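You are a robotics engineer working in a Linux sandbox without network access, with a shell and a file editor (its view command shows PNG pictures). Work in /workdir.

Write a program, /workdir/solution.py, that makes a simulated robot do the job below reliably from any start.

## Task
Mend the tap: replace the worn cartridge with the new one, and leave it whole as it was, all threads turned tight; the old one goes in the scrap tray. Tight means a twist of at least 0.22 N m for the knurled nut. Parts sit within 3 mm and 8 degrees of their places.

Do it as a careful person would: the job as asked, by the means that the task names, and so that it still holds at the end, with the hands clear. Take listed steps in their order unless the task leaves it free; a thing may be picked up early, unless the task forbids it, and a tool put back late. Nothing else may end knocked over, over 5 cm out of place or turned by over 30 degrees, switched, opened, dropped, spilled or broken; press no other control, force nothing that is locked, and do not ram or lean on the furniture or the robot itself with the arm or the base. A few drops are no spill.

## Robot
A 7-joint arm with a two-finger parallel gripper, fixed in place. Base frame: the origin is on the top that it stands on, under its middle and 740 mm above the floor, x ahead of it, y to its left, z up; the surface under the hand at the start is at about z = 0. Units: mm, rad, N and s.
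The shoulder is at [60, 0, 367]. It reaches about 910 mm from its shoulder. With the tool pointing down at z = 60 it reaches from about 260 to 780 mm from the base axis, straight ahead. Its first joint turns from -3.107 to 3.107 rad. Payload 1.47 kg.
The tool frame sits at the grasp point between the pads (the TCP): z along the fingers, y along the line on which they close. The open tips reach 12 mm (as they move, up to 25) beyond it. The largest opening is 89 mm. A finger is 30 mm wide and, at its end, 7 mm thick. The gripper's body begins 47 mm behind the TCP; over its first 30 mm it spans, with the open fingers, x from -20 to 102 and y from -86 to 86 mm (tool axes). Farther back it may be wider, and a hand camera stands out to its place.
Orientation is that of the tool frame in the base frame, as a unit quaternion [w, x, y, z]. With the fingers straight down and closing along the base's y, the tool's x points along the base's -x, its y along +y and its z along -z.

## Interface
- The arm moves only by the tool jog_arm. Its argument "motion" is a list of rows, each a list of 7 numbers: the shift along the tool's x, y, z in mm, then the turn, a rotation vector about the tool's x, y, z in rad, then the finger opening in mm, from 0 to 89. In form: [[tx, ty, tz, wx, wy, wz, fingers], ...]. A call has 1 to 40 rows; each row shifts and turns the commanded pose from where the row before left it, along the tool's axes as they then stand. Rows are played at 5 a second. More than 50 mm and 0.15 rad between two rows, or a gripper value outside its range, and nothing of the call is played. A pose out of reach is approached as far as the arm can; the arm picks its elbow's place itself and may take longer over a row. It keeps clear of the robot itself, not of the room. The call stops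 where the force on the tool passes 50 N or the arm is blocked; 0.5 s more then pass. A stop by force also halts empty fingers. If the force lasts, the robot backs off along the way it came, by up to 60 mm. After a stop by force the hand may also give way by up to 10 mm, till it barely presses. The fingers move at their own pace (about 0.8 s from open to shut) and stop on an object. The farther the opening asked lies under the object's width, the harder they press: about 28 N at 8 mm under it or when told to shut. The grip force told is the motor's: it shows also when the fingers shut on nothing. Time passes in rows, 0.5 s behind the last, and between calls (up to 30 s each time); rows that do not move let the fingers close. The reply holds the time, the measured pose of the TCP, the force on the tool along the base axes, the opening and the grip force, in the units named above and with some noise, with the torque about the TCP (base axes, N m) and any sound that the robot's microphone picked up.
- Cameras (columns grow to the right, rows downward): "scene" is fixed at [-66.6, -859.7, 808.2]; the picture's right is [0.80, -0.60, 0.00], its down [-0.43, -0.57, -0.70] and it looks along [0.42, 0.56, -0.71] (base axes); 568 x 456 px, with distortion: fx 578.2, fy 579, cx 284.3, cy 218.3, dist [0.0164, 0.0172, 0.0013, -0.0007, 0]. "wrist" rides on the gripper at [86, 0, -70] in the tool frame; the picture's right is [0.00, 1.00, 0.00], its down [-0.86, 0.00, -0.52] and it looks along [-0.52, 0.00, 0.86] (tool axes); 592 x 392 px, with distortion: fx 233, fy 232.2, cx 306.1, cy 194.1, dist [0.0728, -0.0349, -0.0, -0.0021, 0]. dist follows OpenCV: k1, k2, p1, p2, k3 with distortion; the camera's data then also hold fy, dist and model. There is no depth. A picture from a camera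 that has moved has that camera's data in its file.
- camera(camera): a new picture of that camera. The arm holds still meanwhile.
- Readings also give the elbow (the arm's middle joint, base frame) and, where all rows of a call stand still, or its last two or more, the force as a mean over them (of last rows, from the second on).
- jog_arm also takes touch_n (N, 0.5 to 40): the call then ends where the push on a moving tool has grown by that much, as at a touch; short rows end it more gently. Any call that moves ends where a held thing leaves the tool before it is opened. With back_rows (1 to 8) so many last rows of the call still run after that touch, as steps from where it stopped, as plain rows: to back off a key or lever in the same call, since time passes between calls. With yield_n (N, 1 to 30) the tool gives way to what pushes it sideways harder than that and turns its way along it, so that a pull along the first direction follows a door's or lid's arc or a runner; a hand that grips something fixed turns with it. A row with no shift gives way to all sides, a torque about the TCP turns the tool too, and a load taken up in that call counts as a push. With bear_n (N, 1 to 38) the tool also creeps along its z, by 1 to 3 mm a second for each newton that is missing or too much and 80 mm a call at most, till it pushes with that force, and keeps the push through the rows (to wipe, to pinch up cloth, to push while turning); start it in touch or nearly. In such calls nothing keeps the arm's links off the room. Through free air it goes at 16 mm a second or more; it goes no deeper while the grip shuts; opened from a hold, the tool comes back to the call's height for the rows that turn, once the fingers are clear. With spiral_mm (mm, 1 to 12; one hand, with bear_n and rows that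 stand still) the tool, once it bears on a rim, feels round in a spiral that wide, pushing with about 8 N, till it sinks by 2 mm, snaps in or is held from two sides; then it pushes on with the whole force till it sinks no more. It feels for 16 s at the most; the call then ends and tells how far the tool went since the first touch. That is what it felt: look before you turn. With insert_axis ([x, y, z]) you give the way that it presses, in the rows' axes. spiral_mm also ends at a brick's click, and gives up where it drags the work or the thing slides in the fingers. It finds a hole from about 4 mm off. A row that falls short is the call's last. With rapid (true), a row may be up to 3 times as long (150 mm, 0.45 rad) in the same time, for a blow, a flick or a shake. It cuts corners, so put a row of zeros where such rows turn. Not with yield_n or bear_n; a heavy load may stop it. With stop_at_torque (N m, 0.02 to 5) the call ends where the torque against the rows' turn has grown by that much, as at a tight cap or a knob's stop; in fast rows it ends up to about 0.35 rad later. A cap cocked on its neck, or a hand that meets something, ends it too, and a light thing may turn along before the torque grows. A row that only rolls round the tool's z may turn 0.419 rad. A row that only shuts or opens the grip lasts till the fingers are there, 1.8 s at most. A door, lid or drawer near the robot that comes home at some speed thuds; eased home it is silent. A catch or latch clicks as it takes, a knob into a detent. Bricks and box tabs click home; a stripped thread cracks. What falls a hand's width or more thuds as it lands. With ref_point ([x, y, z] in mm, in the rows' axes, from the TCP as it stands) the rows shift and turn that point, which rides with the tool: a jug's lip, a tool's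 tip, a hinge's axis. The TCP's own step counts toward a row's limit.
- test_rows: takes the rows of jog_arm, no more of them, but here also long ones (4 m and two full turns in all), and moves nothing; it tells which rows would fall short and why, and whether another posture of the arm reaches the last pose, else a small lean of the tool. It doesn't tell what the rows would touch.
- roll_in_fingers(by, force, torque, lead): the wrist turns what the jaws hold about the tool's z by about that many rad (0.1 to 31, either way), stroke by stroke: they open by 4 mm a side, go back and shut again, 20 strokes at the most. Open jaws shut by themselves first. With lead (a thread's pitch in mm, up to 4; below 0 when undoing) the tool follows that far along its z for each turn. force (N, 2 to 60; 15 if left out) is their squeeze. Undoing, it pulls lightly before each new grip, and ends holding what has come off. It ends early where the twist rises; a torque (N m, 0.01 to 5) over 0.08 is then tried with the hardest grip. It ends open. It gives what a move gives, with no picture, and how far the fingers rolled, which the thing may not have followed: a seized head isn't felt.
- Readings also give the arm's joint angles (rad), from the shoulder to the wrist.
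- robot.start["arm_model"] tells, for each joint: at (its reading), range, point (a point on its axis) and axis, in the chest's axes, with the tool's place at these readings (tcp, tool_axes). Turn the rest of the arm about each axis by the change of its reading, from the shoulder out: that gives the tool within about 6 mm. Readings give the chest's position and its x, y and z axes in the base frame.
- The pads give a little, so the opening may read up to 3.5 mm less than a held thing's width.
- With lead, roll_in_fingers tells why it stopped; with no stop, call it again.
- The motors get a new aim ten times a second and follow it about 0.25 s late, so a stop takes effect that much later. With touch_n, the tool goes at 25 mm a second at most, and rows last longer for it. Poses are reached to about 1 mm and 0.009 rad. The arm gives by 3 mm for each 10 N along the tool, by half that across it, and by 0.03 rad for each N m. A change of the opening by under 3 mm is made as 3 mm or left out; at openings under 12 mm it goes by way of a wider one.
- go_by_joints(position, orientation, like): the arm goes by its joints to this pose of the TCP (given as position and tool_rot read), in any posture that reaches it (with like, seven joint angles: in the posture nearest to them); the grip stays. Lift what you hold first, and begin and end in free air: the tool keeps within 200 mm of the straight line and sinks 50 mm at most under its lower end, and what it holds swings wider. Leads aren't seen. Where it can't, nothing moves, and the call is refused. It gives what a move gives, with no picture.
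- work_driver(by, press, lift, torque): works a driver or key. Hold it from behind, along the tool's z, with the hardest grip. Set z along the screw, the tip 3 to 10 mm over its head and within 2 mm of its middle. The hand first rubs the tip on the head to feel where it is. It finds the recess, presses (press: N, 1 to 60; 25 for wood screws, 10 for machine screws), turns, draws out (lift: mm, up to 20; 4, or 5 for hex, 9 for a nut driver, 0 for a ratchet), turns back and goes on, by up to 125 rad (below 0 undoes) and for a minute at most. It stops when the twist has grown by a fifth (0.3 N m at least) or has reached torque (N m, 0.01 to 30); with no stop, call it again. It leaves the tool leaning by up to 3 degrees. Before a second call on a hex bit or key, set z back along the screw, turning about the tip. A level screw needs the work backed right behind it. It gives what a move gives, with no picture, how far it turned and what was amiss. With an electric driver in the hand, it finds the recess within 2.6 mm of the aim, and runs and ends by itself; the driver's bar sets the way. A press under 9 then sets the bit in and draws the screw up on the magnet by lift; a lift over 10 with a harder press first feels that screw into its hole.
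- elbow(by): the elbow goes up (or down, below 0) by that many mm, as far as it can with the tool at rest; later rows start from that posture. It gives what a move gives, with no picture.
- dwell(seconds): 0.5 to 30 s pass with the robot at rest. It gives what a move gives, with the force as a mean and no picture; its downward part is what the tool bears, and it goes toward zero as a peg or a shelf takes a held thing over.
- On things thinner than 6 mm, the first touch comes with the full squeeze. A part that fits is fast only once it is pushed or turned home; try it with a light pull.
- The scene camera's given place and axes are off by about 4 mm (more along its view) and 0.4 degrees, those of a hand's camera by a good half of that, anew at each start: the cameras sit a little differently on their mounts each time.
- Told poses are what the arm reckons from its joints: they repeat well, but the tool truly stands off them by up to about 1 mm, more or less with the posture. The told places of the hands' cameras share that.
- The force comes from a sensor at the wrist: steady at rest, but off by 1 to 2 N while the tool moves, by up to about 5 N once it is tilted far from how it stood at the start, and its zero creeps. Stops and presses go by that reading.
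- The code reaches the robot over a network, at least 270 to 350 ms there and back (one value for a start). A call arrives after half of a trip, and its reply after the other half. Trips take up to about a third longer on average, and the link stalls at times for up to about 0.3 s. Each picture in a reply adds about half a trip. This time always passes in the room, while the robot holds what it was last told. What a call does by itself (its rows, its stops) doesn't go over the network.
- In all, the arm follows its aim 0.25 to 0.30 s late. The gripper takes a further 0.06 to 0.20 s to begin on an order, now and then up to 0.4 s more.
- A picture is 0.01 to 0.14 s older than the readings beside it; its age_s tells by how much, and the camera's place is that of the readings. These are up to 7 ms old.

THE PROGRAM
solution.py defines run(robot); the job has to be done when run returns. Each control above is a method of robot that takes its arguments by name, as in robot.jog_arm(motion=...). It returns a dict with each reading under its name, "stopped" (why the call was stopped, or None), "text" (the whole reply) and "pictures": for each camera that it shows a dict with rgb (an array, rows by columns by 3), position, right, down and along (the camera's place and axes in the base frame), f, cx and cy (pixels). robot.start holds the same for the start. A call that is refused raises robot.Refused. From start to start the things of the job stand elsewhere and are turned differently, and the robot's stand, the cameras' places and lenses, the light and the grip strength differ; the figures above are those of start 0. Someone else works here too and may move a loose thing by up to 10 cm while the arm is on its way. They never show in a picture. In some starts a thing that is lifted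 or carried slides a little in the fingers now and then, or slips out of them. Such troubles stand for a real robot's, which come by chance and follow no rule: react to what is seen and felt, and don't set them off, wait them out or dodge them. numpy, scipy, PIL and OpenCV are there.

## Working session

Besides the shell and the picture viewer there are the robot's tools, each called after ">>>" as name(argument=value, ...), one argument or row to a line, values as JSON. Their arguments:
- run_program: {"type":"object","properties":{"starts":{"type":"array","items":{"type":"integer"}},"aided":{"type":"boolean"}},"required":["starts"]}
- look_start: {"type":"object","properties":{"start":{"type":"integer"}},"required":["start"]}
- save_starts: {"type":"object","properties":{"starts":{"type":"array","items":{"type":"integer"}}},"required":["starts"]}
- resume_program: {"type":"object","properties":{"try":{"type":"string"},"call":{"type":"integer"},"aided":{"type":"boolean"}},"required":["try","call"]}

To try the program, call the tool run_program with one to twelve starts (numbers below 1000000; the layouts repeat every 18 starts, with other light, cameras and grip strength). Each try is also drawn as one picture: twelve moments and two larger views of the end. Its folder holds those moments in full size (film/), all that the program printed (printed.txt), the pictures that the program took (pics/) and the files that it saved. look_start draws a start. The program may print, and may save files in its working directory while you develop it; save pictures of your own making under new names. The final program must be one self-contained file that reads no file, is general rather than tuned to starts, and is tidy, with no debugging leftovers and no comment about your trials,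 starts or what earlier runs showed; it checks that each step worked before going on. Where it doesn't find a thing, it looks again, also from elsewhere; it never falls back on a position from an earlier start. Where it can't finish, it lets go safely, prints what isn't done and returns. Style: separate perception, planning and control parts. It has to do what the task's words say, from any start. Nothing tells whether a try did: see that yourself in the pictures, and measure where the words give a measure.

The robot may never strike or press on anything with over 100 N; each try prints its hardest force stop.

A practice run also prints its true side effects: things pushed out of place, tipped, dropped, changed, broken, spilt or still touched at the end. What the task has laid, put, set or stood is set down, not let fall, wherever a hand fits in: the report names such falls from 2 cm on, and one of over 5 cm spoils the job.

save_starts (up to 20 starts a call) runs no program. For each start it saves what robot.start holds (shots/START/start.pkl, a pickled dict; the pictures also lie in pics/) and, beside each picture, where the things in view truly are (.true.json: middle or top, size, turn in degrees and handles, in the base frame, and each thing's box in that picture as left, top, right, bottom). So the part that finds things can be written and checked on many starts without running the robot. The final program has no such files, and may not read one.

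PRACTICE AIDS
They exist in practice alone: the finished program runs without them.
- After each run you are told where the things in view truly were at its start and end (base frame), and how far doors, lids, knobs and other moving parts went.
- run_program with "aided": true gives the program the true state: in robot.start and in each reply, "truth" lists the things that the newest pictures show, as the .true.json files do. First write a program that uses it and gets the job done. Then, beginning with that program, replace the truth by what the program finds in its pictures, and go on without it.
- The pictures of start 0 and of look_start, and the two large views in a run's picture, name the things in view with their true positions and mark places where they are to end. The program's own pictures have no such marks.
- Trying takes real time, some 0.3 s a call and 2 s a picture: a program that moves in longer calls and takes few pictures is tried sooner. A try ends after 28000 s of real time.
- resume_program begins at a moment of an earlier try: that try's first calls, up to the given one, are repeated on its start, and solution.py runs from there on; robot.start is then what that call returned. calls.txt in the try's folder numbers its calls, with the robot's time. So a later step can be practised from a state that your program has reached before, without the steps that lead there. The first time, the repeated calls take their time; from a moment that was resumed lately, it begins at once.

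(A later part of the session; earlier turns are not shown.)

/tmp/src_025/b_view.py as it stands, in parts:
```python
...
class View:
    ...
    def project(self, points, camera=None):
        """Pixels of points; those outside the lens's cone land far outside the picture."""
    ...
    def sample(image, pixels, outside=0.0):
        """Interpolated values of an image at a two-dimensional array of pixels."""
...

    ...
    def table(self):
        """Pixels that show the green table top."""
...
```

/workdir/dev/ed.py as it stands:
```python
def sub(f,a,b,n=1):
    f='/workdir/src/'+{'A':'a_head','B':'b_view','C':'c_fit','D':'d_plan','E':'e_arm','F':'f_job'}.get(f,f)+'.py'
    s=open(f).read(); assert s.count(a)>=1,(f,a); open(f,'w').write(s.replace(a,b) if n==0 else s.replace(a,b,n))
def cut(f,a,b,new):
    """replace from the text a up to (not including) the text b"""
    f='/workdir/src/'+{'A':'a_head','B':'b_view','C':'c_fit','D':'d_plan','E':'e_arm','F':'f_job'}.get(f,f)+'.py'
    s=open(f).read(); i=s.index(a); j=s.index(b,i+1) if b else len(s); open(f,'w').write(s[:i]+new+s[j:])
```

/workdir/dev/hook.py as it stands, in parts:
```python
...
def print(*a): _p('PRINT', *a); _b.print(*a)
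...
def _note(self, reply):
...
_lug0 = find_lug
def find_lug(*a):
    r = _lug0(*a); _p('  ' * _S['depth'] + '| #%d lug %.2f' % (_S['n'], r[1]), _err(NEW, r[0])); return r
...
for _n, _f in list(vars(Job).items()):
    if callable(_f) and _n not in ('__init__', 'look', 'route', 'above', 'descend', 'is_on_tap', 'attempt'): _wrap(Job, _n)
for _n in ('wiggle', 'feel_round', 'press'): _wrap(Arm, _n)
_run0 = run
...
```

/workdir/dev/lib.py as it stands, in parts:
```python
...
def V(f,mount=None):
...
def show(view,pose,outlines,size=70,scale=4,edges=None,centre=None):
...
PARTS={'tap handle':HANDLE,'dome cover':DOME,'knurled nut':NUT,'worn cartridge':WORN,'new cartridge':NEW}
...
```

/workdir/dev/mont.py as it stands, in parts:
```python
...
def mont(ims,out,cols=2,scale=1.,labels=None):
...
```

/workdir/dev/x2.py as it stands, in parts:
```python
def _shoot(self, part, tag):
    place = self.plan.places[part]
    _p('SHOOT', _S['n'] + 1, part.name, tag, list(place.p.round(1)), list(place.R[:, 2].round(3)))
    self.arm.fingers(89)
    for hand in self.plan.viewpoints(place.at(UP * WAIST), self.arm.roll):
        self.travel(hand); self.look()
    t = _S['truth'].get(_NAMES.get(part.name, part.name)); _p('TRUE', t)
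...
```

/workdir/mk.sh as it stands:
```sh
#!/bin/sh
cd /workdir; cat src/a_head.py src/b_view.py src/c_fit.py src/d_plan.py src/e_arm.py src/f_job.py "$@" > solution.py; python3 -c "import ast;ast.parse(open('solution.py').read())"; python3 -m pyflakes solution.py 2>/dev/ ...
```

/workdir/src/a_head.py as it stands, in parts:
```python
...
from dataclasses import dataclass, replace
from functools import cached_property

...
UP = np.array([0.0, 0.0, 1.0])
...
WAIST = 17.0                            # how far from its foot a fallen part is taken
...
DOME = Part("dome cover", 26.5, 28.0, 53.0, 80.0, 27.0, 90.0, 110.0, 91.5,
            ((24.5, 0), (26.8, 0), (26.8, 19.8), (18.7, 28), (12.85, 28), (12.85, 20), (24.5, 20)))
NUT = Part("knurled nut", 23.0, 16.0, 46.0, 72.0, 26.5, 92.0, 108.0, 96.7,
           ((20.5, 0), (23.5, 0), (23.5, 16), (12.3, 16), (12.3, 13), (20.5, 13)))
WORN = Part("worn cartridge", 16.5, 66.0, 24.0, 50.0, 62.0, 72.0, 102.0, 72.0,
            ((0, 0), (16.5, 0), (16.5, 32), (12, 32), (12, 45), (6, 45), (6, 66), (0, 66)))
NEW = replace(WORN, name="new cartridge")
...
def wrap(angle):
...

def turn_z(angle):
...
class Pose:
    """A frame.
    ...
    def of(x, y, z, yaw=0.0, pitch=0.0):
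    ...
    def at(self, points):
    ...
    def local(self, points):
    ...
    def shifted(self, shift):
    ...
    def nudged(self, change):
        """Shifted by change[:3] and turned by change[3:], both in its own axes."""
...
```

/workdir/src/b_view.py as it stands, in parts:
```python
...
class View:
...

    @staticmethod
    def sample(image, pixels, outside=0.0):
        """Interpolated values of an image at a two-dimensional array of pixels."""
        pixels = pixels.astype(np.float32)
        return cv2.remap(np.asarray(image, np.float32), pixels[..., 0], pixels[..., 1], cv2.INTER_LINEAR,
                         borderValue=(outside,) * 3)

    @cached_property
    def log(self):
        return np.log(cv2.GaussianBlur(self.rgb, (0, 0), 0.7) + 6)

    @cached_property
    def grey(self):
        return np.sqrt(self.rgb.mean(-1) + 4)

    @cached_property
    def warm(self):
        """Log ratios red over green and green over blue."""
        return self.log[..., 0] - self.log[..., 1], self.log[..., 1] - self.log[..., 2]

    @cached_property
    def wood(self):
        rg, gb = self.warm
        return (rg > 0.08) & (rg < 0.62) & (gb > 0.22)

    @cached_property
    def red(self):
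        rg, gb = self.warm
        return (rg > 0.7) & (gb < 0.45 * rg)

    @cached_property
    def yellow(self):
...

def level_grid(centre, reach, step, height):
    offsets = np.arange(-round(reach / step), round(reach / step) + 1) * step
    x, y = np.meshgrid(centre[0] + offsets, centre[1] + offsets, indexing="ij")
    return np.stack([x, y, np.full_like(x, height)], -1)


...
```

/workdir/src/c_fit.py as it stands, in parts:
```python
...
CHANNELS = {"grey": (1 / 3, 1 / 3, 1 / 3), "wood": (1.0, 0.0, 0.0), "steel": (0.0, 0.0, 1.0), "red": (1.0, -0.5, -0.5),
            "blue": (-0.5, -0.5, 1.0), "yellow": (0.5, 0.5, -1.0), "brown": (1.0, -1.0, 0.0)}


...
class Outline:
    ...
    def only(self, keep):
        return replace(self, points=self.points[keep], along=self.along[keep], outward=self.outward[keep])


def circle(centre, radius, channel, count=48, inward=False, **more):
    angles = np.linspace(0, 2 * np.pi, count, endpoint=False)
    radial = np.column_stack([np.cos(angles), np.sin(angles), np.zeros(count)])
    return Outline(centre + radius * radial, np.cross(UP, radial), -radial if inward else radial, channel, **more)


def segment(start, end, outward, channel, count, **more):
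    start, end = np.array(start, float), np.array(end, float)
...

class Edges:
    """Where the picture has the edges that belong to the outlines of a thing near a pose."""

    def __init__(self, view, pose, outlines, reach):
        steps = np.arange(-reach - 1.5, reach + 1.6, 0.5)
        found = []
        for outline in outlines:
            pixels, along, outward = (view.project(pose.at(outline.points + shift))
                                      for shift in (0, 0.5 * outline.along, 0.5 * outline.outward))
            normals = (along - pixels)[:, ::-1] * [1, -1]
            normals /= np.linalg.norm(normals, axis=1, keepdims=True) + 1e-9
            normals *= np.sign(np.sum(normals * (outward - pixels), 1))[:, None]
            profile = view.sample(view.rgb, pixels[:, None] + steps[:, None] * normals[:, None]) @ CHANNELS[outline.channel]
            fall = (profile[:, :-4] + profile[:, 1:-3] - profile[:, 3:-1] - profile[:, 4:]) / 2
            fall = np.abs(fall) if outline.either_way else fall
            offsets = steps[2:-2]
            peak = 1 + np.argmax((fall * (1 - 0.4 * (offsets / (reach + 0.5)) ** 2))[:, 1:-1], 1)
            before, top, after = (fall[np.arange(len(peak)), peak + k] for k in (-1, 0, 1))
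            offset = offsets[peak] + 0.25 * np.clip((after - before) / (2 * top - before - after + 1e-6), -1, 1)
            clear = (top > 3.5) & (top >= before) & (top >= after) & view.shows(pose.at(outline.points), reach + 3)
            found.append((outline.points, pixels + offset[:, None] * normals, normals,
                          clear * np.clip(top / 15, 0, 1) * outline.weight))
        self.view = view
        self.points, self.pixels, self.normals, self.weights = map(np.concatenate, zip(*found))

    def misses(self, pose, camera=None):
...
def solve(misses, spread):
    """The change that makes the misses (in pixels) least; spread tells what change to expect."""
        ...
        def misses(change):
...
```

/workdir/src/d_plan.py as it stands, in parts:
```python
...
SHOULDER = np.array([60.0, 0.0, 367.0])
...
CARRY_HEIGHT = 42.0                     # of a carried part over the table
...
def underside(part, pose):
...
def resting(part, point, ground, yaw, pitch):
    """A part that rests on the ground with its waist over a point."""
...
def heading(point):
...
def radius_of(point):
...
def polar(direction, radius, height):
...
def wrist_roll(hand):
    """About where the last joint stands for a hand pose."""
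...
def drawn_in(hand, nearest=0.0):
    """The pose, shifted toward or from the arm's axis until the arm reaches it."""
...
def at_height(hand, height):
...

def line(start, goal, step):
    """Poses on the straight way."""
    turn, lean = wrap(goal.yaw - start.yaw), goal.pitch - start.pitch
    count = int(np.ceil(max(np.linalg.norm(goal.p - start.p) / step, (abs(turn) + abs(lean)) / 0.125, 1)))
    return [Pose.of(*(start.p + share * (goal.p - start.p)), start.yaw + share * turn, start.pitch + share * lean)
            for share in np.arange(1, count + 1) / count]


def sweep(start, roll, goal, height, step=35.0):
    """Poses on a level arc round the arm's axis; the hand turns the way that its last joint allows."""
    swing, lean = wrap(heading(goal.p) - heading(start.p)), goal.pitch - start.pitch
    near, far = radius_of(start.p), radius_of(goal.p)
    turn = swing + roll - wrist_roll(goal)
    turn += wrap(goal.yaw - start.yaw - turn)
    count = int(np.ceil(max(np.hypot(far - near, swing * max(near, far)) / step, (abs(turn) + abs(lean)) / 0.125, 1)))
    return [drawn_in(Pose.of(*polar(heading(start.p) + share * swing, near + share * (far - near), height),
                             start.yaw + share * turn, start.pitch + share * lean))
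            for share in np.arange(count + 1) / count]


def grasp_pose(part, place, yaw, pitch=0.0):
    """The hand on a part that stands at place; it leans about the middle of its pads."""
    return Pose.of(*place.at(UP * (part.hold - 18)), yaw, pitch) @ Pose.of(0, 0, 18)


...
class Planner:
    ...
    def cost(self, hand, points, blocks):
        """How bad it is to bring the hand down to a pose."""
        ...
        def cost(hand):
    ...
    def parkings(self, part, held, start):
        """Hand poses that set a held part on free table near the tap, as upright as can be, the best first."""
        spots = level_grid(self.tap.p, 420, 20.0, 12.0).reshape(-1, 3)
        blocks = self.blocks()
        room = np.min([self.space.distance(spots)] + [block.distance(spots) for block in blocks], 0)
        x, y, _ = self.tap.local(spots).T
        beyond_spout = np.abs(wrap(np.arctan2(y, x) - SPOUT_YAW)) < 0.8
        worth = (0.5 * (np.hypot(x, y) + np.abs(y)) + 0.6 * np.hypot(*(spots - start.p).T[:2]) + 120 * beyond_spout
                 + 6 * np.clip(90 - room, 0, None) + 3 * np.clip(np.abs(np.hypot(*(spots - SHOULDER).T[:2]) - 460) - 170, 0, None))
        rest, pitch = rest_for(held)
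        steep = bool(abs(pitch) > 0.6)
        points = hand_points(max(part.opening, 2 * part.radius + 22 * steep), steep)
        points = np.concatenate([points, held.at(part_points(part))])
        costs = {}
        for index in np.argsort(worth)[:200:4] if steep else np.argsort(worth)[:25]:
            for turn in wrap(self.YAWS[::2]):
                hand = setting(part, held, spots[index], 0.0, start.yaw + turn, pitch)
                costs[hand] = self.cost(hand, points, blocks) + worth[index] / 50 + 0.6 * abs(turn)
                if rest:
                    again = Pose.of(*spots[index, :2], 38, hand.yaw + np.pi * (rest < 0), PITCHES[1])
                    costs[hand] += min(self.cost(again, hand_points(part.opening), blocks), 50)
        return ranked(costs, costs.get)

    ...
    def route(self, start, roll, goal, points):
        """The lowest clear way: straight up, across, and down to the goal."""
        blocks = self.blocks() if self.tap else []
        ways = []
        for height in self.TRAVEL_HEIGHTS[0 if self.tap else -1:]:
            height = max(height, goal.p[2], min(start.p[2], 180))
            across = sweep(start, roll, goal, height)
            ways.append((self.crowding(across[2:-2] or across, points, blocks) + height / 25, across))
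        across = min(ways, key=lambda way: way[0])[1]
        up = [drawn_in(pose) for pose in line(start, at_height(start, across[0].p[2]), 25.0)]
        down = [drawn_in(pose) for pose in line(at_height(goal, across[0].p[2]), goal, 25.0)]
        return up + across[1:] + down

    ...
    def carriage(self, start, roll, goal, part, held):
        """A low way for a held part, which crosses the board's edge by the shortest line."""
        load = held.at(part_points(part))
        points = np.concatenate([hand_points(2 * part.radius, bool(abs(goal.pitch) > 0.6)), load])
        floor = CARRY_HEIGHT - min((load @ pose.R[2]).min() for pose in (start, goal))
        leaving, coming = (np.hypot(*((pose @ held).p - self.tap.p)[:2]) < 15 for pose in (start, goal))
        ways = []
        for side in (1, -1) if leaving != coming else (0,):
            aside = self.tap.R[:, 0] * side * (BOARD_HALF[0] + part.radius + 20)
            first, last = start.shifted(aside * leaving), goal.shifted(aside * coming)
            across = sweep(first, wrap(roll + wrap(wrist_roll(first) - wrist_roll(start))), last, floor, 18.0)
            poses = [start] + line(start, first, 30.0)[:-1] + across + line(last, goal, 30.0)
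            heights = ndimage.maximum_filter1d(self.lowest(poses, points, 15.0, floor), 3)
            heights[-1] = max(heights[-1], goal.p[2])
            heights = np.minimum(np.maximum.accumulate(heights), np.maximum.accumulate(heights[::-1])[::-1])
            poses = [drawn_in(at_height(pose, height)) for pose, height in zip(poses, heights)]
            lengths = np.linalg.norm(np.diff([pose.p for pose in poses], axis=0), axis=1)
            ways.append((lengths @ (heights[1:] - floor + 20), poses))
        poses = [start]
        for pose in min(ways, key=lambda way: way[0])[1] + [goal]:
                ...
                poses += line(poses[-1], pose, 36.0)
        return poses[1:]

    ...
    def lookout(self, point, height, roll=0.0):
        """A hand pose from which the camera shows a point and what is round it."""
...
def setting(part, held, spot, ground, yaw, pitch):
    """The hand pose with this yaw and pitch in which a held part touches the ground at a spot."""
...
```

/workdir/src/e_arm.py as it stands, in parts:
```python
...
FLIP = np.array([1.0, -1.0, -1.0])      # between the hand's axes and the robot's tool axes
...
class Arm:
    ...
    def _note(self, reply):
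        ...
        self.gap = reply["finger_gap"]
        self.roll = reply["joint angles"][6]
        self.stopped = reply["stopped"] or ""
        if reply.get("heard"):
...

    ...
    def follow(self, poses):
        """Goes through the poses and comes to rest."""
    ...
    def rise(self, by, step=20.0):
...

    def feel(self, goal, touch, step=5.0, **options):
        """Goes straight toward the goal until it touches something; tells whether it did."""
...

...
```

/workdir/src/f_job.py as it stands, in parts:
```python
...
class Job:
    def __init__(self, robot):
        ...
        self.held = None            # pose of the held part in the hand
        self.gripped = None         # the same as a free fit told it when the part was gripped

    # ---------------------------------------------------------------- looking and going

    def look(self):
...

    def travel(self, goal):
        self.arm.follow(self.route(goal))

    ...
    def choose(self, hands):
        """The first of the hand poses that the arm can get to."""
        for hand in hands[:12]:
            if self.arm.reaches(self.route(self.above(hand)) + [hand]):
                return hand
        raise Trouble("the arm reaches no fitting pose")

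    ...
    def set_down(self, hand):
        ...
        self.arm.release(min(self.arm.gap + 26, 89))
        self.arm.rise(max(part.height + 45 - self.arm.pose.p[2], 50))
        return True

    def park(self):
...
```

```bash
cd /workdir; python3 - <<'E'
exec(open('/workdir/dev/ed.py').read())
sub('E','''        self.roll = reply["joint angles"][6]
''','''        self.joints, self.elbow = reply["joint angles"], np.array(reply["elbow"], float)
        self.roll = self.joints[6]
''')
sub('E','''    def feel(self''','''    def straighten(self):
        if abs(self.pose.pitch) > 0.05:
            self.follow([drawn_in(pose) for pose in line(self.pose, level(self.pose), 30.0)])

    def raise_elbow(self):
        """Brings the elbow back up if it has swung aside."""
        if abs((self.elbow - SHOULDER) @ turn_z(heading(self.pose.p))[:, 1]) > 120:
            self._note(self.robot.elbow(by=300))

    @property
    def twisted(self):
        """Whether the forearm has turned over, as it may after the hand leant steeply."""
        return abs(self.joints[4]) > 1.7

    def untwist(self):
        """Turns the forearm back; the hand swings, so it has to be high over the table."""
        x, y, z, w = Rotation.from_matrix(self.pose.R * FLIP).as_quat()
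        like = [heading(self.pose.p), -0.3, 0.0, 2.2, 0.0, 1.2, wrist_roll(self.pose)]
        self._note(self.robot.go_by_joints(position=self.pose.p.tolist(), orientation=[w, x, y, z], like=like))

    def feel(self''')
sub('D','''def line(''','''def level(hand):
    return Pose.of(*hand.p, hand.yaw)


def line(''')
cut('D','def sweep(','def grasp_pose','''def sweep(start, roll, goal, height, step=35.0):
    """Upright poses on a level arc round the arm's axis; the hand turns the way that its last joint allows."""
    swing = wrap(heading(goal.p) - heading(start.p))
    near, far = radius_of(start.p), radius_of(goal.p)
    turn = swing + roll - wrap(roll + wrist_roll(goal) - wrist_roll(start))
    count = int(np.ceil(max(np.hypot(far - near, swing * max(near, far)) / step, abs(turn) / 0.125, 1)))
    return [drawn_in(Pose.of(*polar(heading(start.p) + share * swing, near + share * (far - near), height),
                             start.yaw + share * turn))
            for share in np.arange(count + 1) / count]


''')
sub('D','''        up = [drawn_in(pose) for pose in line(start, at_height(start, across[0].p[2]), 25.0)]
        down = [drawn_in(pose) for pose in line(at_height(goal, across[0].p[2]), goal, 25.0)]
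''','''        up = [drawn_in(pose) for pose in line(start, at_height(level(start), across[0].p[2]), 25.0)]
        down = [drawn_in(pose) for pose in line(at_height(level(goal), across[0].p[2]), goal, 25.0)]
''')
sub('D','''        floor = CARRY_HEIGHT - min((load @ pose.R[2]).min() for pose in (start, goal))''','''        floor = CARRY_HEIGHT - min((load @ pose.R[2]).min() for pose in (start, level(start), goal))''')
sub('D','''            first, last = start.shifted(aside * leaving), goal.shifted(aside * coming)''','''            first, last = level(start).shifted(aside * leaving), level(goal).shifted(aside * coming)''')
sub('D','''            for turn in wrap(self.YAWS[::2]):
                hand = setting(''','''            outward = heading(spots[index]) + np.array([-0.15, 0, 0.15]) + np.pi * (pitch > 0)
            for turn in wrap(outward - start.yaw if steep else self.YAWS[::2]):
                hand = setting(''')
sub('D','''np.argsort(worth)[:200:4] if steep''','''np.argsort(worth)[:600:3] if steep''')
sub('D','''                costs[hand] = self.cost(hand, points, blocks) + worth[index] / 50 + 0.6 * abs(turn)
                if rest:''','''                costs[hand] = self.cost(hand, points, blocks) + worth[index] / 50 + 0.6 * abs(turn)
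                if rest and np.isfinite(costs[hand]):''')
sub('F','''    def travel(self, goal):
''','''    def limber(self):
        """Brings the empty arm back into its usual posture."""
        self.arm.raise_elbow()
        if self.arm.twisted:
            self.arm.follow(self.route(self.plan.lookout(polar(heading(self.arm.pose.p), 370, 0), 420)))
            self.arm.untwist()

    def travel(self, goal):
        if not self.arm.holding:
            self.limber()
''')
sub('F','''        """The first of the hand poses that the arm can get to."""
''','''        """The first of the hand poses that the arm can get to."""
        if not self.arm.holding:
            self.limber()
''')
sub('F','''        self.gripped = None
        self.arm.rise(40, step=8.0)
''','''        self.gripped = None
        self.arm.rise(50, step=8.0)
        self.arm.straighten()
''')
sub('F','''self.arm.pose.p[2], 50))
''','''self.arm.pose.p[2], 50))
        self.arm.straighten()
''')
E
sed -i "s/'is_on_tap', 'attempt'/'is_on_tap', 'attempt', 'limber'/; s/('wiggle', 'feel_round', 'press')/('wiggle', 'feel_round', 'press', 'untwist')/" dev/hook.py
sed -i "s/list(place.p.round(1)), list(place.R\[:, 2\].round(3))/place.p.round(1).tolist(), place.R[:, 2].round(3).tolist()/" dev/x2.py
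./mk.sh dev/hook.py dev/x2.py
```

```text
(no output)
```

>>> run_program(
  starts=[103,105,102],
  aided=true,
)

```text
start 103: the program ran to its end; ended at 666 s after 225 calls; force stops 0; side effects: none; picture: runs/029_start103/film.png
truly, at the start (base frame, mm): new cartridge middle [350.0, 50.0, 33.0], turned 148.0 degrees; dome cover middle [407.0, -53.0, 104.0], turned -135.0 degrees; tap handle middle [387.0, -34.0, 138.0], turned -135.0 degrees; scrap top [557.0, 192.0, 4.0], turned -121.0 degrees; scrap tray middle [557.0, 192.0, 13.0], turned -121.0 degrees
truly, at the end (base frame, mm): new cartridge middle [350.0, 50.0, 33.0], turned 148.0 degrees; knurled nut middle [485.0, 346.0, 8.0], turned 138.0 degrees; dome cover middle [417.0, 240.0, 14.0], turned 134.0 degrees; tap handle middle [288.0, 166.0, 16.0], turned -135.0 degrees; worn cartridge middle [406.0, -52.0, 105.0], turned -135.0 degrees; scrap top [557.0, 192.0, 4.0], turned -121.0 degrees; scrap tray middle [557.0, 192.0, 13.0], turned -121.0 degrees; tap leaflet middle [672.0, -69.0, 133.0], turned -120.0 degrees
EXC self.arm.grip(part, 2 * part.radius)
    ~~~~~~~~~~~~~^^^^^^^^^^^^^^^^^^^^^^^
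  File "solution.py", line 1045, in grip
    raise Trouble(f"the fingers did not close on the {part.name}")
<run_path>.Trouble: the fingers did not close on the dome cover

t 665.6 looks 42 cpu 45

start 105: the program ran to its end; ended at 640 s after 221 calls; force stops 0; side effects: none; picture: runs/029_start105/film.png
truly, at the start (base frame, mm): new cartridge middle [177.0, 298.0, 33.0], turned 72.0 degrees; dome cover middle [325.0, 500.0, 104.0], turned -90.0 degrees; tap handle middle [298.0, 500.0, 138.0], turned -90.0 degrees; scrap top [219.0, 761.0, 4.0], turned -90.0 degrees
truly, at the end (base frame, mm): new cartridge middle [177.0, 299.0, 33.0], turned 71.0 degrees; knurled nut middle [65.0, 578.0, 8.0], turned 75.0 degrees; dome cover middle [149.0, 503.0, 14.0], turned 76.0 degrees; tap handle middle [437.0, 480.0, 16.0], turned -90.0 degrees; worn cartridge middle [324.0, 500.0, 105.0], turned -90.0 degrees; scrap top [219.0, 761.0, 4.0], turned -90.0 degrees; scrap tray middle [219.0, 761.0, 13.0], turned -90.0 degrees; tap leaflet middle [528.0, 814.0, 133.0], turned -74.0 degrees
EXC self.arm.grip(part, 2 * part.radius)
    ~~~~~~~~~~~~~^^^^^^^^^^^^^^^^^^^^^^^
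  File "solution.py", line 1045, in grip
    raise Trouble(f"the fingers did not close on the {part.name}")
<run_path>.Trouble: the fingers did not close on the dome cover

t 639.6 looks 42 cpu 47

start 102: the program ran to its end; ended at 652 s after 219 calls; force stops 0; side effects: fx dome is still touched; picture: runs/029_start102/film.png
truly, at the start (base frame, mm): new cartridge middle [153.0, -348.0, 33.0], turned 54.0 degrees; dome cover middle [200.0, -225.0, 104.0], turned -180.0 degrees; tap handle middle [200.0, -198.0, 138.0], turned -180.0 degrees; scrap top [511.0, -171.0, 4.0], turned 147.0 degrees
truly, at the end (base frame, mm): knurled nut middle [539.0, -26.0, 8.0], turned -153.0 degrees; dome cover middle [617.0, -26.0, 70.0], turned 116.0 degrees; tap handle middle [340.0, -58.0, 16.0], turned -180.0 degrees; worn cartridge middle [200.0, -224.0, 105.0], turned -180.0 degrees; scrap top [511.0, -171.0, 4.0], turned 147.0 degrees; scrap tray middle [511.0, -171.0, 13.0], turned 147.0 degrees; tap leaflet middle [437.0, -421.0, 133.0], turned -169.0 degrees
EXC                ~~~~~~~~~^^
  File "solution.py", line 1630, in _w
    r = fn(self, *a, **k)
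  File "solution.py", line 1344, in park
    raise Trouble(f"no room was found for the {part.name}")
<run_path>.Trouble: no room was found for the dome cover

t 651.8 looks 43 cpu 65
```

```bash
cd /workdir; for s in 103 105 102; do echo == $s; sed -n '/SHOOT/,$p' runs/029_start$s/log.txt | grep "SHOOT\|TRUE\|JOINTS\|untwist\|set_down\|RAISED\|stop: stopped in row 3\|-> \[" | sed "s/'name'.*'centre'//; s/'size'.*'yaw'//; s/ 'foot_top.*//; s/  */ /g" | cut -c1-130 | head -48; done | awk '!/-> \[.*p-60/' | cut -c1-110
```

```text
== 103
SHOOT 17 knurled nut up [285.5, -11.6, 0.0] [0.0, 0.0, 1.0]
TRUE {: [286.0, -12.0, 8.0], : -17.0, 'tilt': 0,
 -> [281.9 -17.6 31.6] y-120 p23 r2.0
JOINTS [ 1.1 1.2 -0.5 2.6 0.1 -1.5 0.6] [211.0, 247.0, 434.9]
 set_down t=324 [438.3 211.1 34. ] y29 p-60 r-0.0
 | stop: stopped in row 3: TOUCH [438.4 211.1 33.6] [-0.1 0.2 1.1] 46.8
SHOOT 21 knurled nut side [465.4, 226.0, 23.5] [-0.876, -0.482, -0.0]
TRUE {: [453.0, 227.0, 24.0], : 119.0, 'tilt': 90,
 -> [472.4 229.9 40.1] y29 p23 r0.0
JOINTS [ 0.6 1. 0. 2.3 -0.3 -1.2 -0.1] [293.9, 146.1, 478.8]
 set_down t=391 [475.6 335.1 28.2] y48 p-60 r-0.2
 | stop: stopped in row 3: TOUCH [475.9 335.5 28.2] [0. 0.4 1. ] 46.4
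SHOOT 25 knurled nut inverted [486.3, 346.9, 16.0] [0.0, 0.0, -1.0]
TRUE {: [486.0, 347.0, 8.0], : 120.0, 'tilt': 180,
 -> [492.4 350.4 31.6] y30 p23 r0.2
JOINTS [ 0.5 1. -0. 2.5 -0.3 -1.4 -0. ] [296.9, 138.0, 482.9]
 set_down t=459 [463.5 284.5 34.4] y44 p-60 r-0.2
 | stop: stopped in row 3: TOUCH [463.1 284.5 33.9] [-0.2 -0.2 0.9] 46.0
SHOOT 29 knurled nut side [473.5, 294.7, 23.5] [0.714, 0.7, 0.0]
TRUE {: [477.0, 299.0, 24.0], : 135.0, 'tilt': 90,
 -> [490.6 311.5 40.1] y44 p23 r-0.1
JOINTS [ 0.7 1. -0.2 2.3 -0.3 -1.3 0.1] [271.1, 180.0, 475.9]
 set_down t=523 [475.7 335.2 28.6] y48 p-60 r-0.2
 | stop: stopped in row 3: TOUCH [475.7 335.2 30.8] [0. 0.2 0.9] 46.0
SHOOT 33 knurled nut up [486.0, 346.5, 0.0] [0.0, 0.0, 1.0]
TRUE {: [485.0, 346.0, 8.0], : 138.0, 'tilt': 0,
SHOOT 36 dome cover up [405.6, 106.7, 0.0] [0.0, 0.0, 1.0]
TRUE {: [406.0, 108.0, 14.0], : -165.0, 'tilt': 0,
 -> [407.4 113.5 31.6] y75 p23 r-1.0
JOINTS [ 0.5 1. -0. 2.6 -0.3 -1.5 -0.1] [303.7, 129.0, 480.0]
 set_down t=611 [431.6 252.9 36.4] y43 p-60 r-0.2
 | stop: stopped in row 3: TOUCH [431.5 253. 36.6] [ 0.3 -0.4 0.8] 53.2
SHOOT 40 dome cover side [454.1, 274.1, 26.8] [-0.73, -0.683, -0.0]
TRUE {: [417.0, 240.0, 14.0], : 134.0, 'tilt': 180,
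 -> [451.2 271.4 43.4] y43 p23 r-0.1
 RAISED Trouble the fingers did not close on the dome cover
== 105
SHOOT 17 knurled nut up [64.8, 500.3, 0.0] [0.0, 0.0, 1.0]
TRUE {: [65.0, 500.0, 8.0], : 66.0, 'tilt': 0,
 -> [ 64.8 507.3 31.6] y90 p23 r-0.0
JOINTS [ 1.2 1. 0.3 2.4 -0.2 -1.2 -0.4] [157.2, 259.9, 475.9]
 set_down t=319 [ 50.5 528.6 33.7] y100 p-60 r-0.2
 | stop: stopped in row 3: TOUCH [ 50.4 528.1 33.4] [-0.5 -1.4 2.1] 46.5
SHOOT 21 knurled nut side [45.1, 558.2, 23.5] [0.173, -0.985, -0.0]
TRUE {: [47.0, 548.0, 24.0], : 10.0, 'tilt': 90,
 -> [ 43.7 566.1 40.1] y100 p23 r-0.1
JOINTS [ 1.1 1.1 0.4 2.3 -0.2 -1.1 -0.4] [164.9, 261.0, 464.1]
 set_down t=381 [ 47.8 563.9 28.4] y100 p-60 r-0.2
 | stop: stopped in row 3: TOUCH [ 47.6 564.5 30.6] [-0.3 -1.3 2.3] 46.0
SHOOT 25 knurled nut inverted [44.8, 580.2, 16.0] [-0.0, 0.0, -1.0]
TRUE None
 -> [ 44.8 587.2 31.6] y90 p23 r0.0
JOINTS [ 1.1 1. 0.3 2.4 -0.2 -1.2 -0.3] [169.9, 253.3, 479.0]
 set_down t=448 [ 88.4 527.9 34. ] y96 p-60 r-0.2
 | stop: stopped in row 3: TOUCH [ 87.8 527.8 35.6] [-0.5 -1.5 2. ] 46.8
SHOOT 29 knurled nut side [86.3, 542.7, 23.5] [-0.102, 0.995, 0.0]
TRUE {: [91.0, 548.0, 24.0], : 6.0, 'tilt': 90,
 -> [ 83.8 566.6 40.1] y96 p23 r-0.1
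JOINTS [ 1.1 1.1 0.3 2.3 -0.2 -1.1 -0.4] [164.8, 259.8, 467.1]
 set_down t=510 [ 67.3 563.7 28.2] y98 p-60 r-0.2
 | stop: stopped in row 3: TOUCH [ 67.1 563.6 31.6] [-0.3 -1.5 1.7] 46.0
SHOOT 33 knurled nut up [64.9, 579.5, 0.0] [0.0, 0.0, 1.0]
TRUE {: [65.0, 578.0, 8.0], : 75.0, 'tilt': 0,
SHOOT 36 dome cover up [184.9, 499.1, 0.0] [0.0, 0.0, 1.0]
TRUE {: [185.0, 500.0, 14.0], : -90.0, 'tilt': 0,
 -> [186.8 505.9 31.6] y75 p23 r0.0
JOINTS [ 0.9 1.1 0.4 2.3 -0.2 -1.1 -0.5] [221.1, 228.0, 470.0]
 set_down t=592 [145. 539.9 36. ] y90 p-60 r-0.2
SHOOT 40 dome cover side [145.0, 573.9, 26.8] [0.002, -1.0, -0.0]
TRUE {: [149.0, 503.0, 14.0], : 76.0, 'tilt': 180,
 -> [145. 569.9 43.4] y90 p23 r-0.1
 RAISED Trouble the fingers did not close on the dome cover
== 102
SHOOT 17 knurled nut up [439.3, -6.2, 0.0] [0.0, 0.0, 1.0]
TRUE {: [440.0, -6.0, 8.0], : -2.0, 'tilt': 0,
 -> [446.1 -8. 31.6] y-15 p23 r0.2
JOINTS [ 2.3 -0.6 -2.5 2.6 -2.9 1.1 2.7] [225.0, -128.0, 579.0]
 set_down t=338 [507.9 -37.7 33.9] y-14 p-60 r0.2
 | stop: stopped in row 3: TOUCH [507.8 -38.2 32.5] [ 1.2 -0.9 -1.2] 46.9
SHOOT 21 knurled nut side [538.4, -45.9, 23.5] [-0.97, 0.244, -0.0]
TRUE {: [530.0, -41.0, 24.0], : 77.0, 'tilt': 90,
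 -> [535.9 -45.3 41.1] y-14 p-11 r0.2
 -> [436.1 -4.8 41.1] y-14 p-11 r0.2
JOINTS [ 2.3 -0.4 -2.5 2.6 -1.3 0.2 1.3] [180.1, -81.1, 627.0]
 set_down t=401 [436.1 -4.8 41.1] y-14 p-11 r0.2
SHOOT 25 knurled nut inverted [438.0, -5.4, 23.5] [-0.97, 0.245, -0.0]
TRUE {: [429.0, -4.0, 24.0], : 75.0, 'tilt': 90,
 -> [421.6 -1.3 41.5] y-14 p-0 r0.2
 -> [439.5 -5.7 41.5] y-74 p-1 r1.3
JOINTS [ 2.5 -0.3 -2.6 2.5 -0.6 0.4 1.7] [185.9, -66.0, 628.1]
 set_down t=462 [439.5 -5.7 41.5] y-74 p-1 r1.3
SHOOT 29 knurled nut side [443.3, -22.1, 23.5] [-0.268, 0.964, 0.0]
TRUE {: [448.0, -11.0, 24.0], : 16.0, 'tilt': 90,
 -> [436.9 1. 40.1] y106 p23 r-1.8
JOINTS [ 2.4 -0.7 -2.5 2.6 -3. 1.1 2.7] [236.1, -130.9, 568.0]
 set_down t=522 [523.6 -22.3 28.2] y-12 p-60 r0.2
 | stop: stopped in row 3: TOUCH [522.3 -22.7 24.3] [ 0.9 -1.2 -2.2] 46.9
SHOOT 33 knurled nut up [538.1, -26.0, 0.0] [0.0, 0.0, 1.0]
TRUE {: [539.0, -26.0, 8.0], : -153.0, 'tilt': 0,
SHOOT 36 dome cover up [339.6, 94.2, 0.0] [0.0, 0.0, 1.0]
TRUE {: [341.0, 94.0, 14.0], : 180.0, 'tilt': 0,
 -> [346.4 96. 31.6] y15 p23 r0.1
 RAISED Trouble no room was found for the dome cover
```

```bash
cd /workdir; cat > dev/t16.py <<'E'
exec(open('dev/lib.py').read())
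NAME={v:k for k,v in PARTS.items()}
ims=[]
for a in sys.argv[1:]:
    run,n,part=a.split(':'); part=globals()[part]
    fs=[f for f in sorted(glob.glob('runs/%s/*_shoot.pkl'%run)) if int(f.split('/')[-1][:3])>=int(n)][:3]
    vs=[V(f) for f in fs]
    t=[v.truth[NAME[part]] for v in vs if NAME[part] in v.truth][0]
    for v in vs: ims.append(show(v,None,[],42,3,centre=np.array(t['centre'])))
mont(ims,'/tmp/m.png',6,1)
E
python3 dev/t16.py 029_start103:21:NUT 029_start103:25:NUT 029_start103:29:NUT 029_start103:33:NUT 029_start103:36:DOME 029_start103:40:DOME 029_start105:40:DOME 029_start102:21:NUT
```

```text
(no output)
```

View /tmp/m.png

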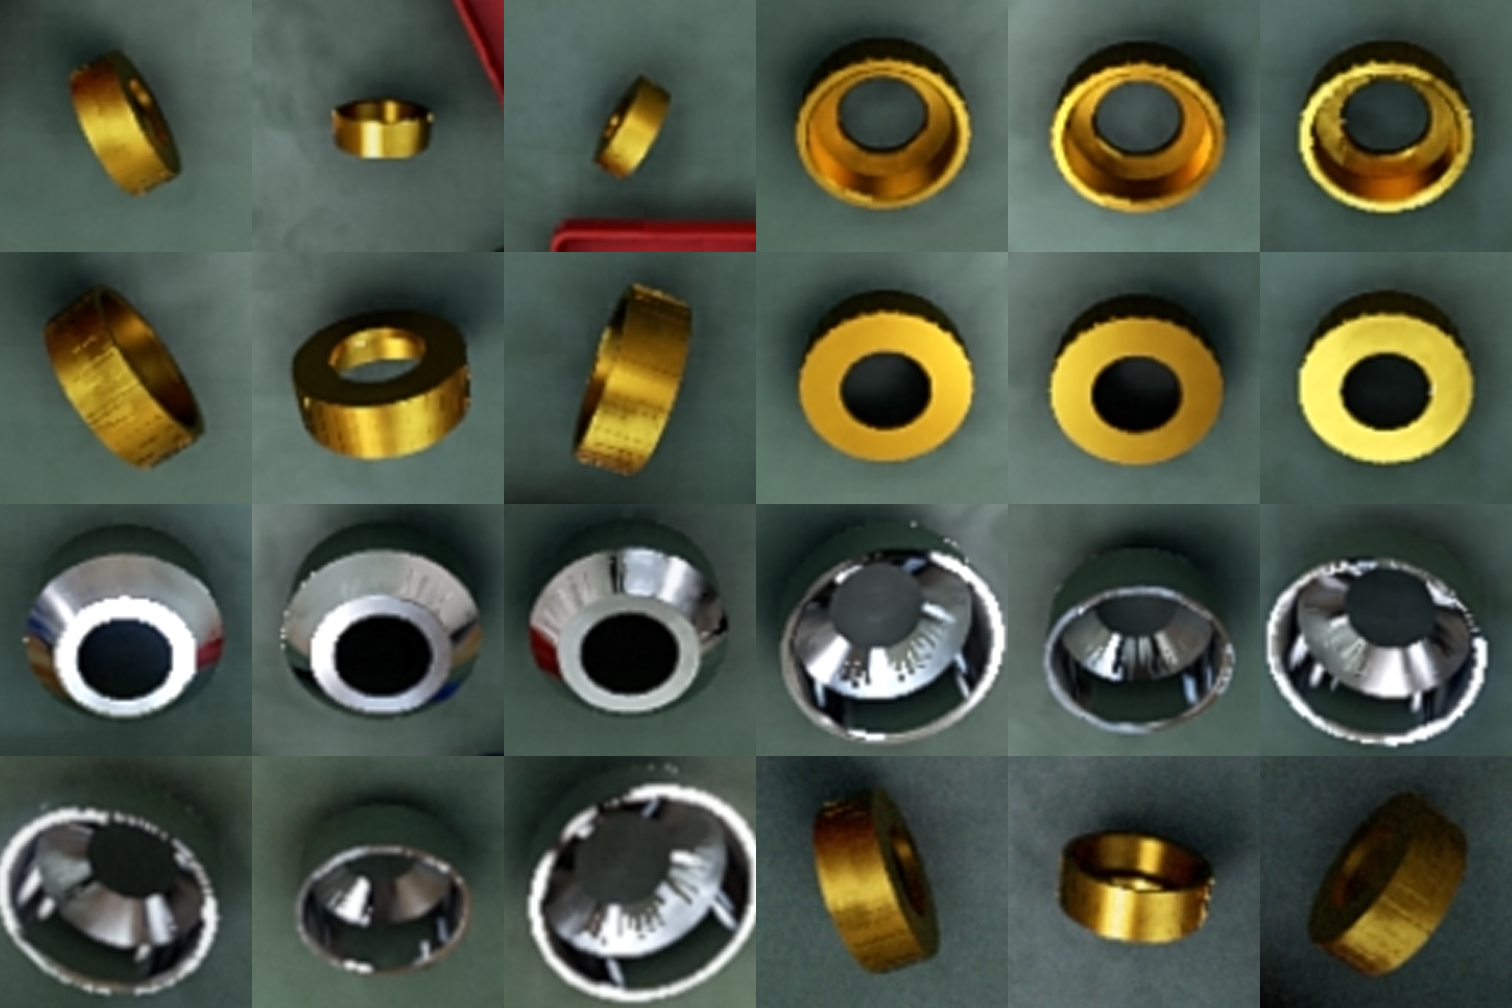

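```bash
cd /workdir; python3 - <<'E'
exec(open('/workdir/dev/ed.py').read())
sub('A','((24.5, 0), (26.8, 0), (26.8, 19.8), (18.7, 28), (12.85, 28), (12.85, 20), (24.5, 20))','((24.3, 0), (26.8, 0), (26.8, 19.8), (18.7, 28), (12.85, 28), (24.3, 19))')
sub('A','(12.3, 13), (20.5, 13)','(12.3, 11), (20.5, 11)')
sub('A','import cached_property','import cache, cached_property')
sub('B','''

def level_grid''','''
    @cached_property
    def ridges(self):
        """For eight directions of the normal, how clear an edge each pixel shows, from 0 to 1."""
        light = cv2.GaussianBlur(np.sqrt(self.rgb + 4), (0, 0), 0.8)
        dx, dy = cv2.Sobel(light, -1, 1, 0), cv2.Sobel(light, -1, 0, 1)
        slopes = np.array([np.linalg.norm(np.cos(angle) * dx + np.sin(angle) * dy, axis=-1)
                           for angle in np.arange(8) * np.pi / 8], np.float32)
        clear = np.maximum(slopes - 1.5 * np.roll(slopes, 4, 0), 0)
        return clear / (clear + 3 * np.median(slopes) + 1.5)

    @cached_property
    def wide_ridges(self):
        return ndimage.gaussian_filter(ndimage.maximum_filter(self.ridges, (1, 3, 3)), (0, 1, 1))


def level_grid''')
sub('C','''"brown": (1.0, -1.0, 0.0)}''','''"brown": (1.0, -1.0, 0.0)}
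ANY = "any"     # in place of a channel: the colour changes in some way''')
sub('C','''            pixels, along, outward = (view.project(pose.at(outline.points + shift))
                                      for shift in (0, 0.5 * outline.along, 0.5 * outline.outward))
            normals = (along - pixels)[:, ::-1] * [1, -1]
            normals /= np.linalg.norm(normals, axis=1, keepdims=True) + 1e-9
            normals *= np.sign(np.sum(normals * (outward - pixels), 1))[:, None]
            profile = view.sample(view.rgb, pixels[:, None] + steps[:, None] * normals[:, None]) @ CHANNELS[outline.channel]
            fall = (profile[:, :-4] + profile[:, 1:-3] - profile[:, 3:-1] - profile[:, 4:]) / 2
''','''            pixels, normals = outline.seen(view, pose)
            profile = view.sample(view.rgb, pixels[:, None] + steps[:, None] * normals[:, None])
            fall = (profile[:, :-4] + profile[:, 1:-3] - profile[:, 3:-1] - profile[:, 4:]) / 2
            fall = np.abs(fall).mean(-1) if outline.channel is ANY else fall @ CHANNELS[outline.channel]
''')
sub('C','''outward=self.outward[keep])
''','''outward=self.outward[keep])

    def seen(self, view, pose):
        """Its pixels in a view, and their outward normals."""
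        pixels, along, outward = (view.project(pose.at(self.points + shift))
                                  for shift in (0, 0.5 * self.along, 0.5 * self.outward))
        normals = (along - pixels)[:, ::-1] * [1, -1]
        normals /= np.linalg.norm(normals, axis=1, keepdims=True) + 1e-9
        return pixels, normals * np.sign(np.sum(normals * (outward - pixels), 1))[:, None]
''')
sub('C','''class Edges:''','''@cache
def section(part):
    """The solid of a part's round body, as a raster over radius and height in half millimetres."""
    raster = np.zeros((64, 144), np.uint8)
    cv2.fillPoly(raster, [np.round(2 * np.array(part.profile)[:, ::-1] + [2, 0]).astype(np.int32)], 1)
    return cv2.erode(raster, np.ones((3, 3), np.uint8)) > 0


def body_outline(part, eye):
    """The creases and the silhouette of a part that can be seen from eye, however it lies."""
    pieces = []
    for (r0, z0), (r1, z1) in zip(part.profile, part.profile[1:] + part.profile[:1]):
        if r0:
            pieces.append(circle([0, 0, z0], r0, ANY, int(1.6 * r0)))
        if z1 > z0 and r0:
            cosine = (r0 + (z0 - eye[2]) * (r0 - r1) / (z1 - z0)) / (np.hypot(*eye[:2]) + 1e-6)
            for side in (-1, 1) * bool(abs(cosine) < 1):
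                radial = turn_z(np.arctan2(eye[1], eye[0]) + side * np.arccos(cosine))[:, 0]
                pieces.append(segment(r0 * radial + z0 * UP, r1 * radial + z1 * UP, radial, ANY, int((z1 - z0) / 3) + 1))
    outline = Outline(*(np.concatenate([getattr(piece, field) for piece in pieces])
                        for field in ("points", "along", "outward")), ANY)
    sight = (eye - outline.points) / np.linalg.norm(eye - outline.points, axis=1, keepdims=True)
    rays = outline.points[:, None] + np.arange(1, 56, 1.3)[:, None] * sight[:, None]
    radius, height = np.hypot(rays[..., 0], rays[..., 1]), rays[..., 2]
    hidden = section(part)[np.clip(2 * radius + 0.5, 0, 63).astype(int), np.clip(2 * height + 2.5, 0, 143).astype(int)]
    return outline.only(~hidden.any(1))


class Edges:''')
sub('C','''def find_lug(''','''def colour_of(view, part):
    """The pixels that may belong to a part."""
    return view.yellow if part is NUT else view.blue if part is NEW else view.wood if part is WORN else ~view.table


@cache
def skin_points(part):
    """Points on the part that have its colour."""
    corners = np.array(part.profile[:3] if part is NEW else part.profile, float)
    return np.concatenate([circle([0, 0, height], 0.92 * radius, ANY, 10).points
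                           for radius, height in (corners[1:] + corners[:-1]) / 2])


def likeness(views, part, pose, shifts, wide):
    """How well the views agree with a part at a pose, for each of some shifts of it."""
    total = 0.0
    for view in views:
        pixels, normals = body_outline(part, pose.local(view.camera.p)).seen(view, pose)
        layers = np.round(np.arctan2(normals[:, 1], normals[:, 0]) * 8 / np.pi).astype(int) % 8
        middle = pose.at(UP * WAIST)
        moves = view.project(middle + shifts) - view.project(middle)
        ridges = view.wide_ridges if wide else view.ridges
        total += mean_at([ridges[layer] for layer in layers], pixels, moves)
        skin = view.project(pose.at(skin_points(part)))
        total += 0.3 * mean_at([colour_of(view, part)] * len(skin), skin, moves)
    return total / len(views)


def mean_at(images, pixels, moves):
    """The mean over the pixels, each in its own image, for each of some moves of all of them."""
    moves = np.clip(moves.round(), -80, 80).astype(int)
    low, size = moves.min(0), np.ptp(moves, axis=0) + 1
    total = np.zeros(size[::-1], np.float32)
    for image, (column, row) in zip(images, pixels.round().astype(int) + low):
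        patch = image[max(row, 0):max(row + size[1], 0), max(column, 0):max(column + size[0], 0)]
        total[max(-row, 0):max(-row, 0) + patch.shape[0], max(-column, 0):max(-column, 0) + patch.shape[1]] += patch
    return total[moves[:, 1] - low[1], moves[:, 0] - low[0]] / len(pixels)


def fit_body(views, part, pose):
    """Draws a part's pose onto its edges in several views."""
    for reach in (5, 3, 2):
        edges = [Edges(view, pose, [body_outline(part, pose.local(view.camera.p))], reach) for view in views]
        frame = pose @ Pose.of(0, 0, WAIST)

        def changed(change):
            return frame.nudged([*change, 0]) @ Pose.of(0, 0, -WAIST)
        pose = changed(solve(lambda c: np.concatenate([e.weights * e.misses(changed(c)) for e in edges]) / reach,
                             (3, 3, 3, 0.1, 0.1)))
    return pose


def find_body(views, part, point, ground):
    """The pose of a part that stands, lies or leans near a point, and its likeness.

    ground tells the height of what lies under a point.
    """
    flat = level_grid((0, 0), 30, 2.0, 0).reshape(-1, 3)
    shifts = np.concatenate([flat + UP * lift for lift in (0, 4, 8, 13, 18, 23)])
    guesses = []
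    for tilt in np.radians([0, 25, 50, 72, 90, 108, 130, 155, 180]):
        for yaw in np.linspace(0, 2 * np.pi, round(32 * np.sin(tilt)) + 1)[:round(32 * np.sin(tilt)) or 1]:
            pose = resting(part, point, 0.0, yaw, tilt)
            scores = likeness(views, part, pose, shifts, wide=True)
            guesses.append((scores.max() - 0.03 * abs(np.sin(2 * tilt)), pose.shifted(shifts[scores.argmax()])))
    guesses.sort(key=lambda guess: -guess[0])
    fits = []
    for _, guess in guesses[:10]:
        pose = fit_body(views, part, guess)
        fits.append((likeness(views, part, pose, np.zeros((1, 3)), wide=False)[0], pose))
    return max(fits, key=lambda fit: fit[0])[::-1]


def find_lug(''')
E
cat > dev/t17.py <<'E'
exec(open('dev/lib.py').read())
NAME={v:k for k,v in PARTS.items()}
ims=[]
for a in sys.argv[1:]:
    run,n,part,*more=a.split(':'); part=globals()[part]
    fs=[f for f in sorted(glob.glob('runs/%s/*.pkl'%run)) if int(f.split('/')[-1][:3])>=int(n) and (more or 'shoot' in f or 'inspect' in f)][:int(more[0]) if more else 3]
    vs=[V(f) for f in fs]
    t=[v.truth[NAME[part]] for v in vs if NAME[part] in v.truth][0]
    t0=time.time(); c=np.array(t['centre'],float)
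    q,s=find_body(vs,part,c+[9,-7,0],None)
    print(a,'like %.2f'%s,'tilt %.0f/%d'%(np.degrees(q.tilt),t['tilt']),'err',(q.at(UP*part.height/2)-c).round(1),'under %.1f'%underside(part,q),'%.1fs'%(time.time()-t0))
    for v in vs[:3]: ims.append(show(v,None,[],42,3,centre=c)); ims[-1]=show(v,q,[body_outline(part,q.local(v.camera.p))],42,3,centre=c)
    while len(ims)%3: ims.append(ims[-1]*0)
mont(ims,'/tmp/m.png',6,1)
E
python3 dev/t17.py 029_start103:21:NUT 029_start103:25:NUT 029_start103:29:NUT 029_start103:33:NUT 029_start103:36:DOME 029_start103:40:DOME 029_start105:40:DOME 029_start102:21:NUT 025_start1:18:WORN:2 025_start3:32:NEW:3 027_start102:43:DOME:3 027_start106:18:WORN:3
```

```text
029_start103:21:NUT like 0.84 tilt 90/90 err [ 0.  -1.3 -0.1] under 0.4 2.4s
029_start103:25:NUT like 0.98 tilt 180/180 err [-0.  -0.6 -0. ] under -0.1 2.7s
029_start103:29:NUT like 0.94 tilt 90/90 err [ 0.5 -0.5 -0.3] under 0.2 2.4s
029_start103:33:NUT like 1.10 tilt 0/0 err [-0.3 -0.6  0.2] under 0.1 2.6s
029_start103:36:DOME like 0.91 tilt 1/0 err [ 0.  -1.  -0.2] under -0.4 2.9s
029_start103:40:DOME like 0.81 tilt 180/180 err [-0.2 -0.5  0. ] under -0.0 2.7s
029_start105:40:DOME like 0.81 tilt 180/180 err [ 0.3 -0.7  0.2] under 0.2 2.8s
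029_start102:21:NUT like 0.80 tilt 90/90 err [-0.3 -0.3  0.3] under 0.8 2.4s
025_start1:18:WORN:2 like 0.79 tilt 93/90 err [ 2.1 -1.5  0.8] under 0.3 1.7s
025_start3:32:NEW:3 like 0.83 tilt 64/66 err [ 0.8  0.3 -1.6] under -4.1 2.3s
027_start102:43:DOME:3 like 0.69 tilt 91/90 err [-0.2  0.1 -0.1] under 0.0 2.6s
027_start106:18:WORN:3 like 0.72 tilt 90/90 err [0.8 0.1 1.5] under -0.1 2.4s
```

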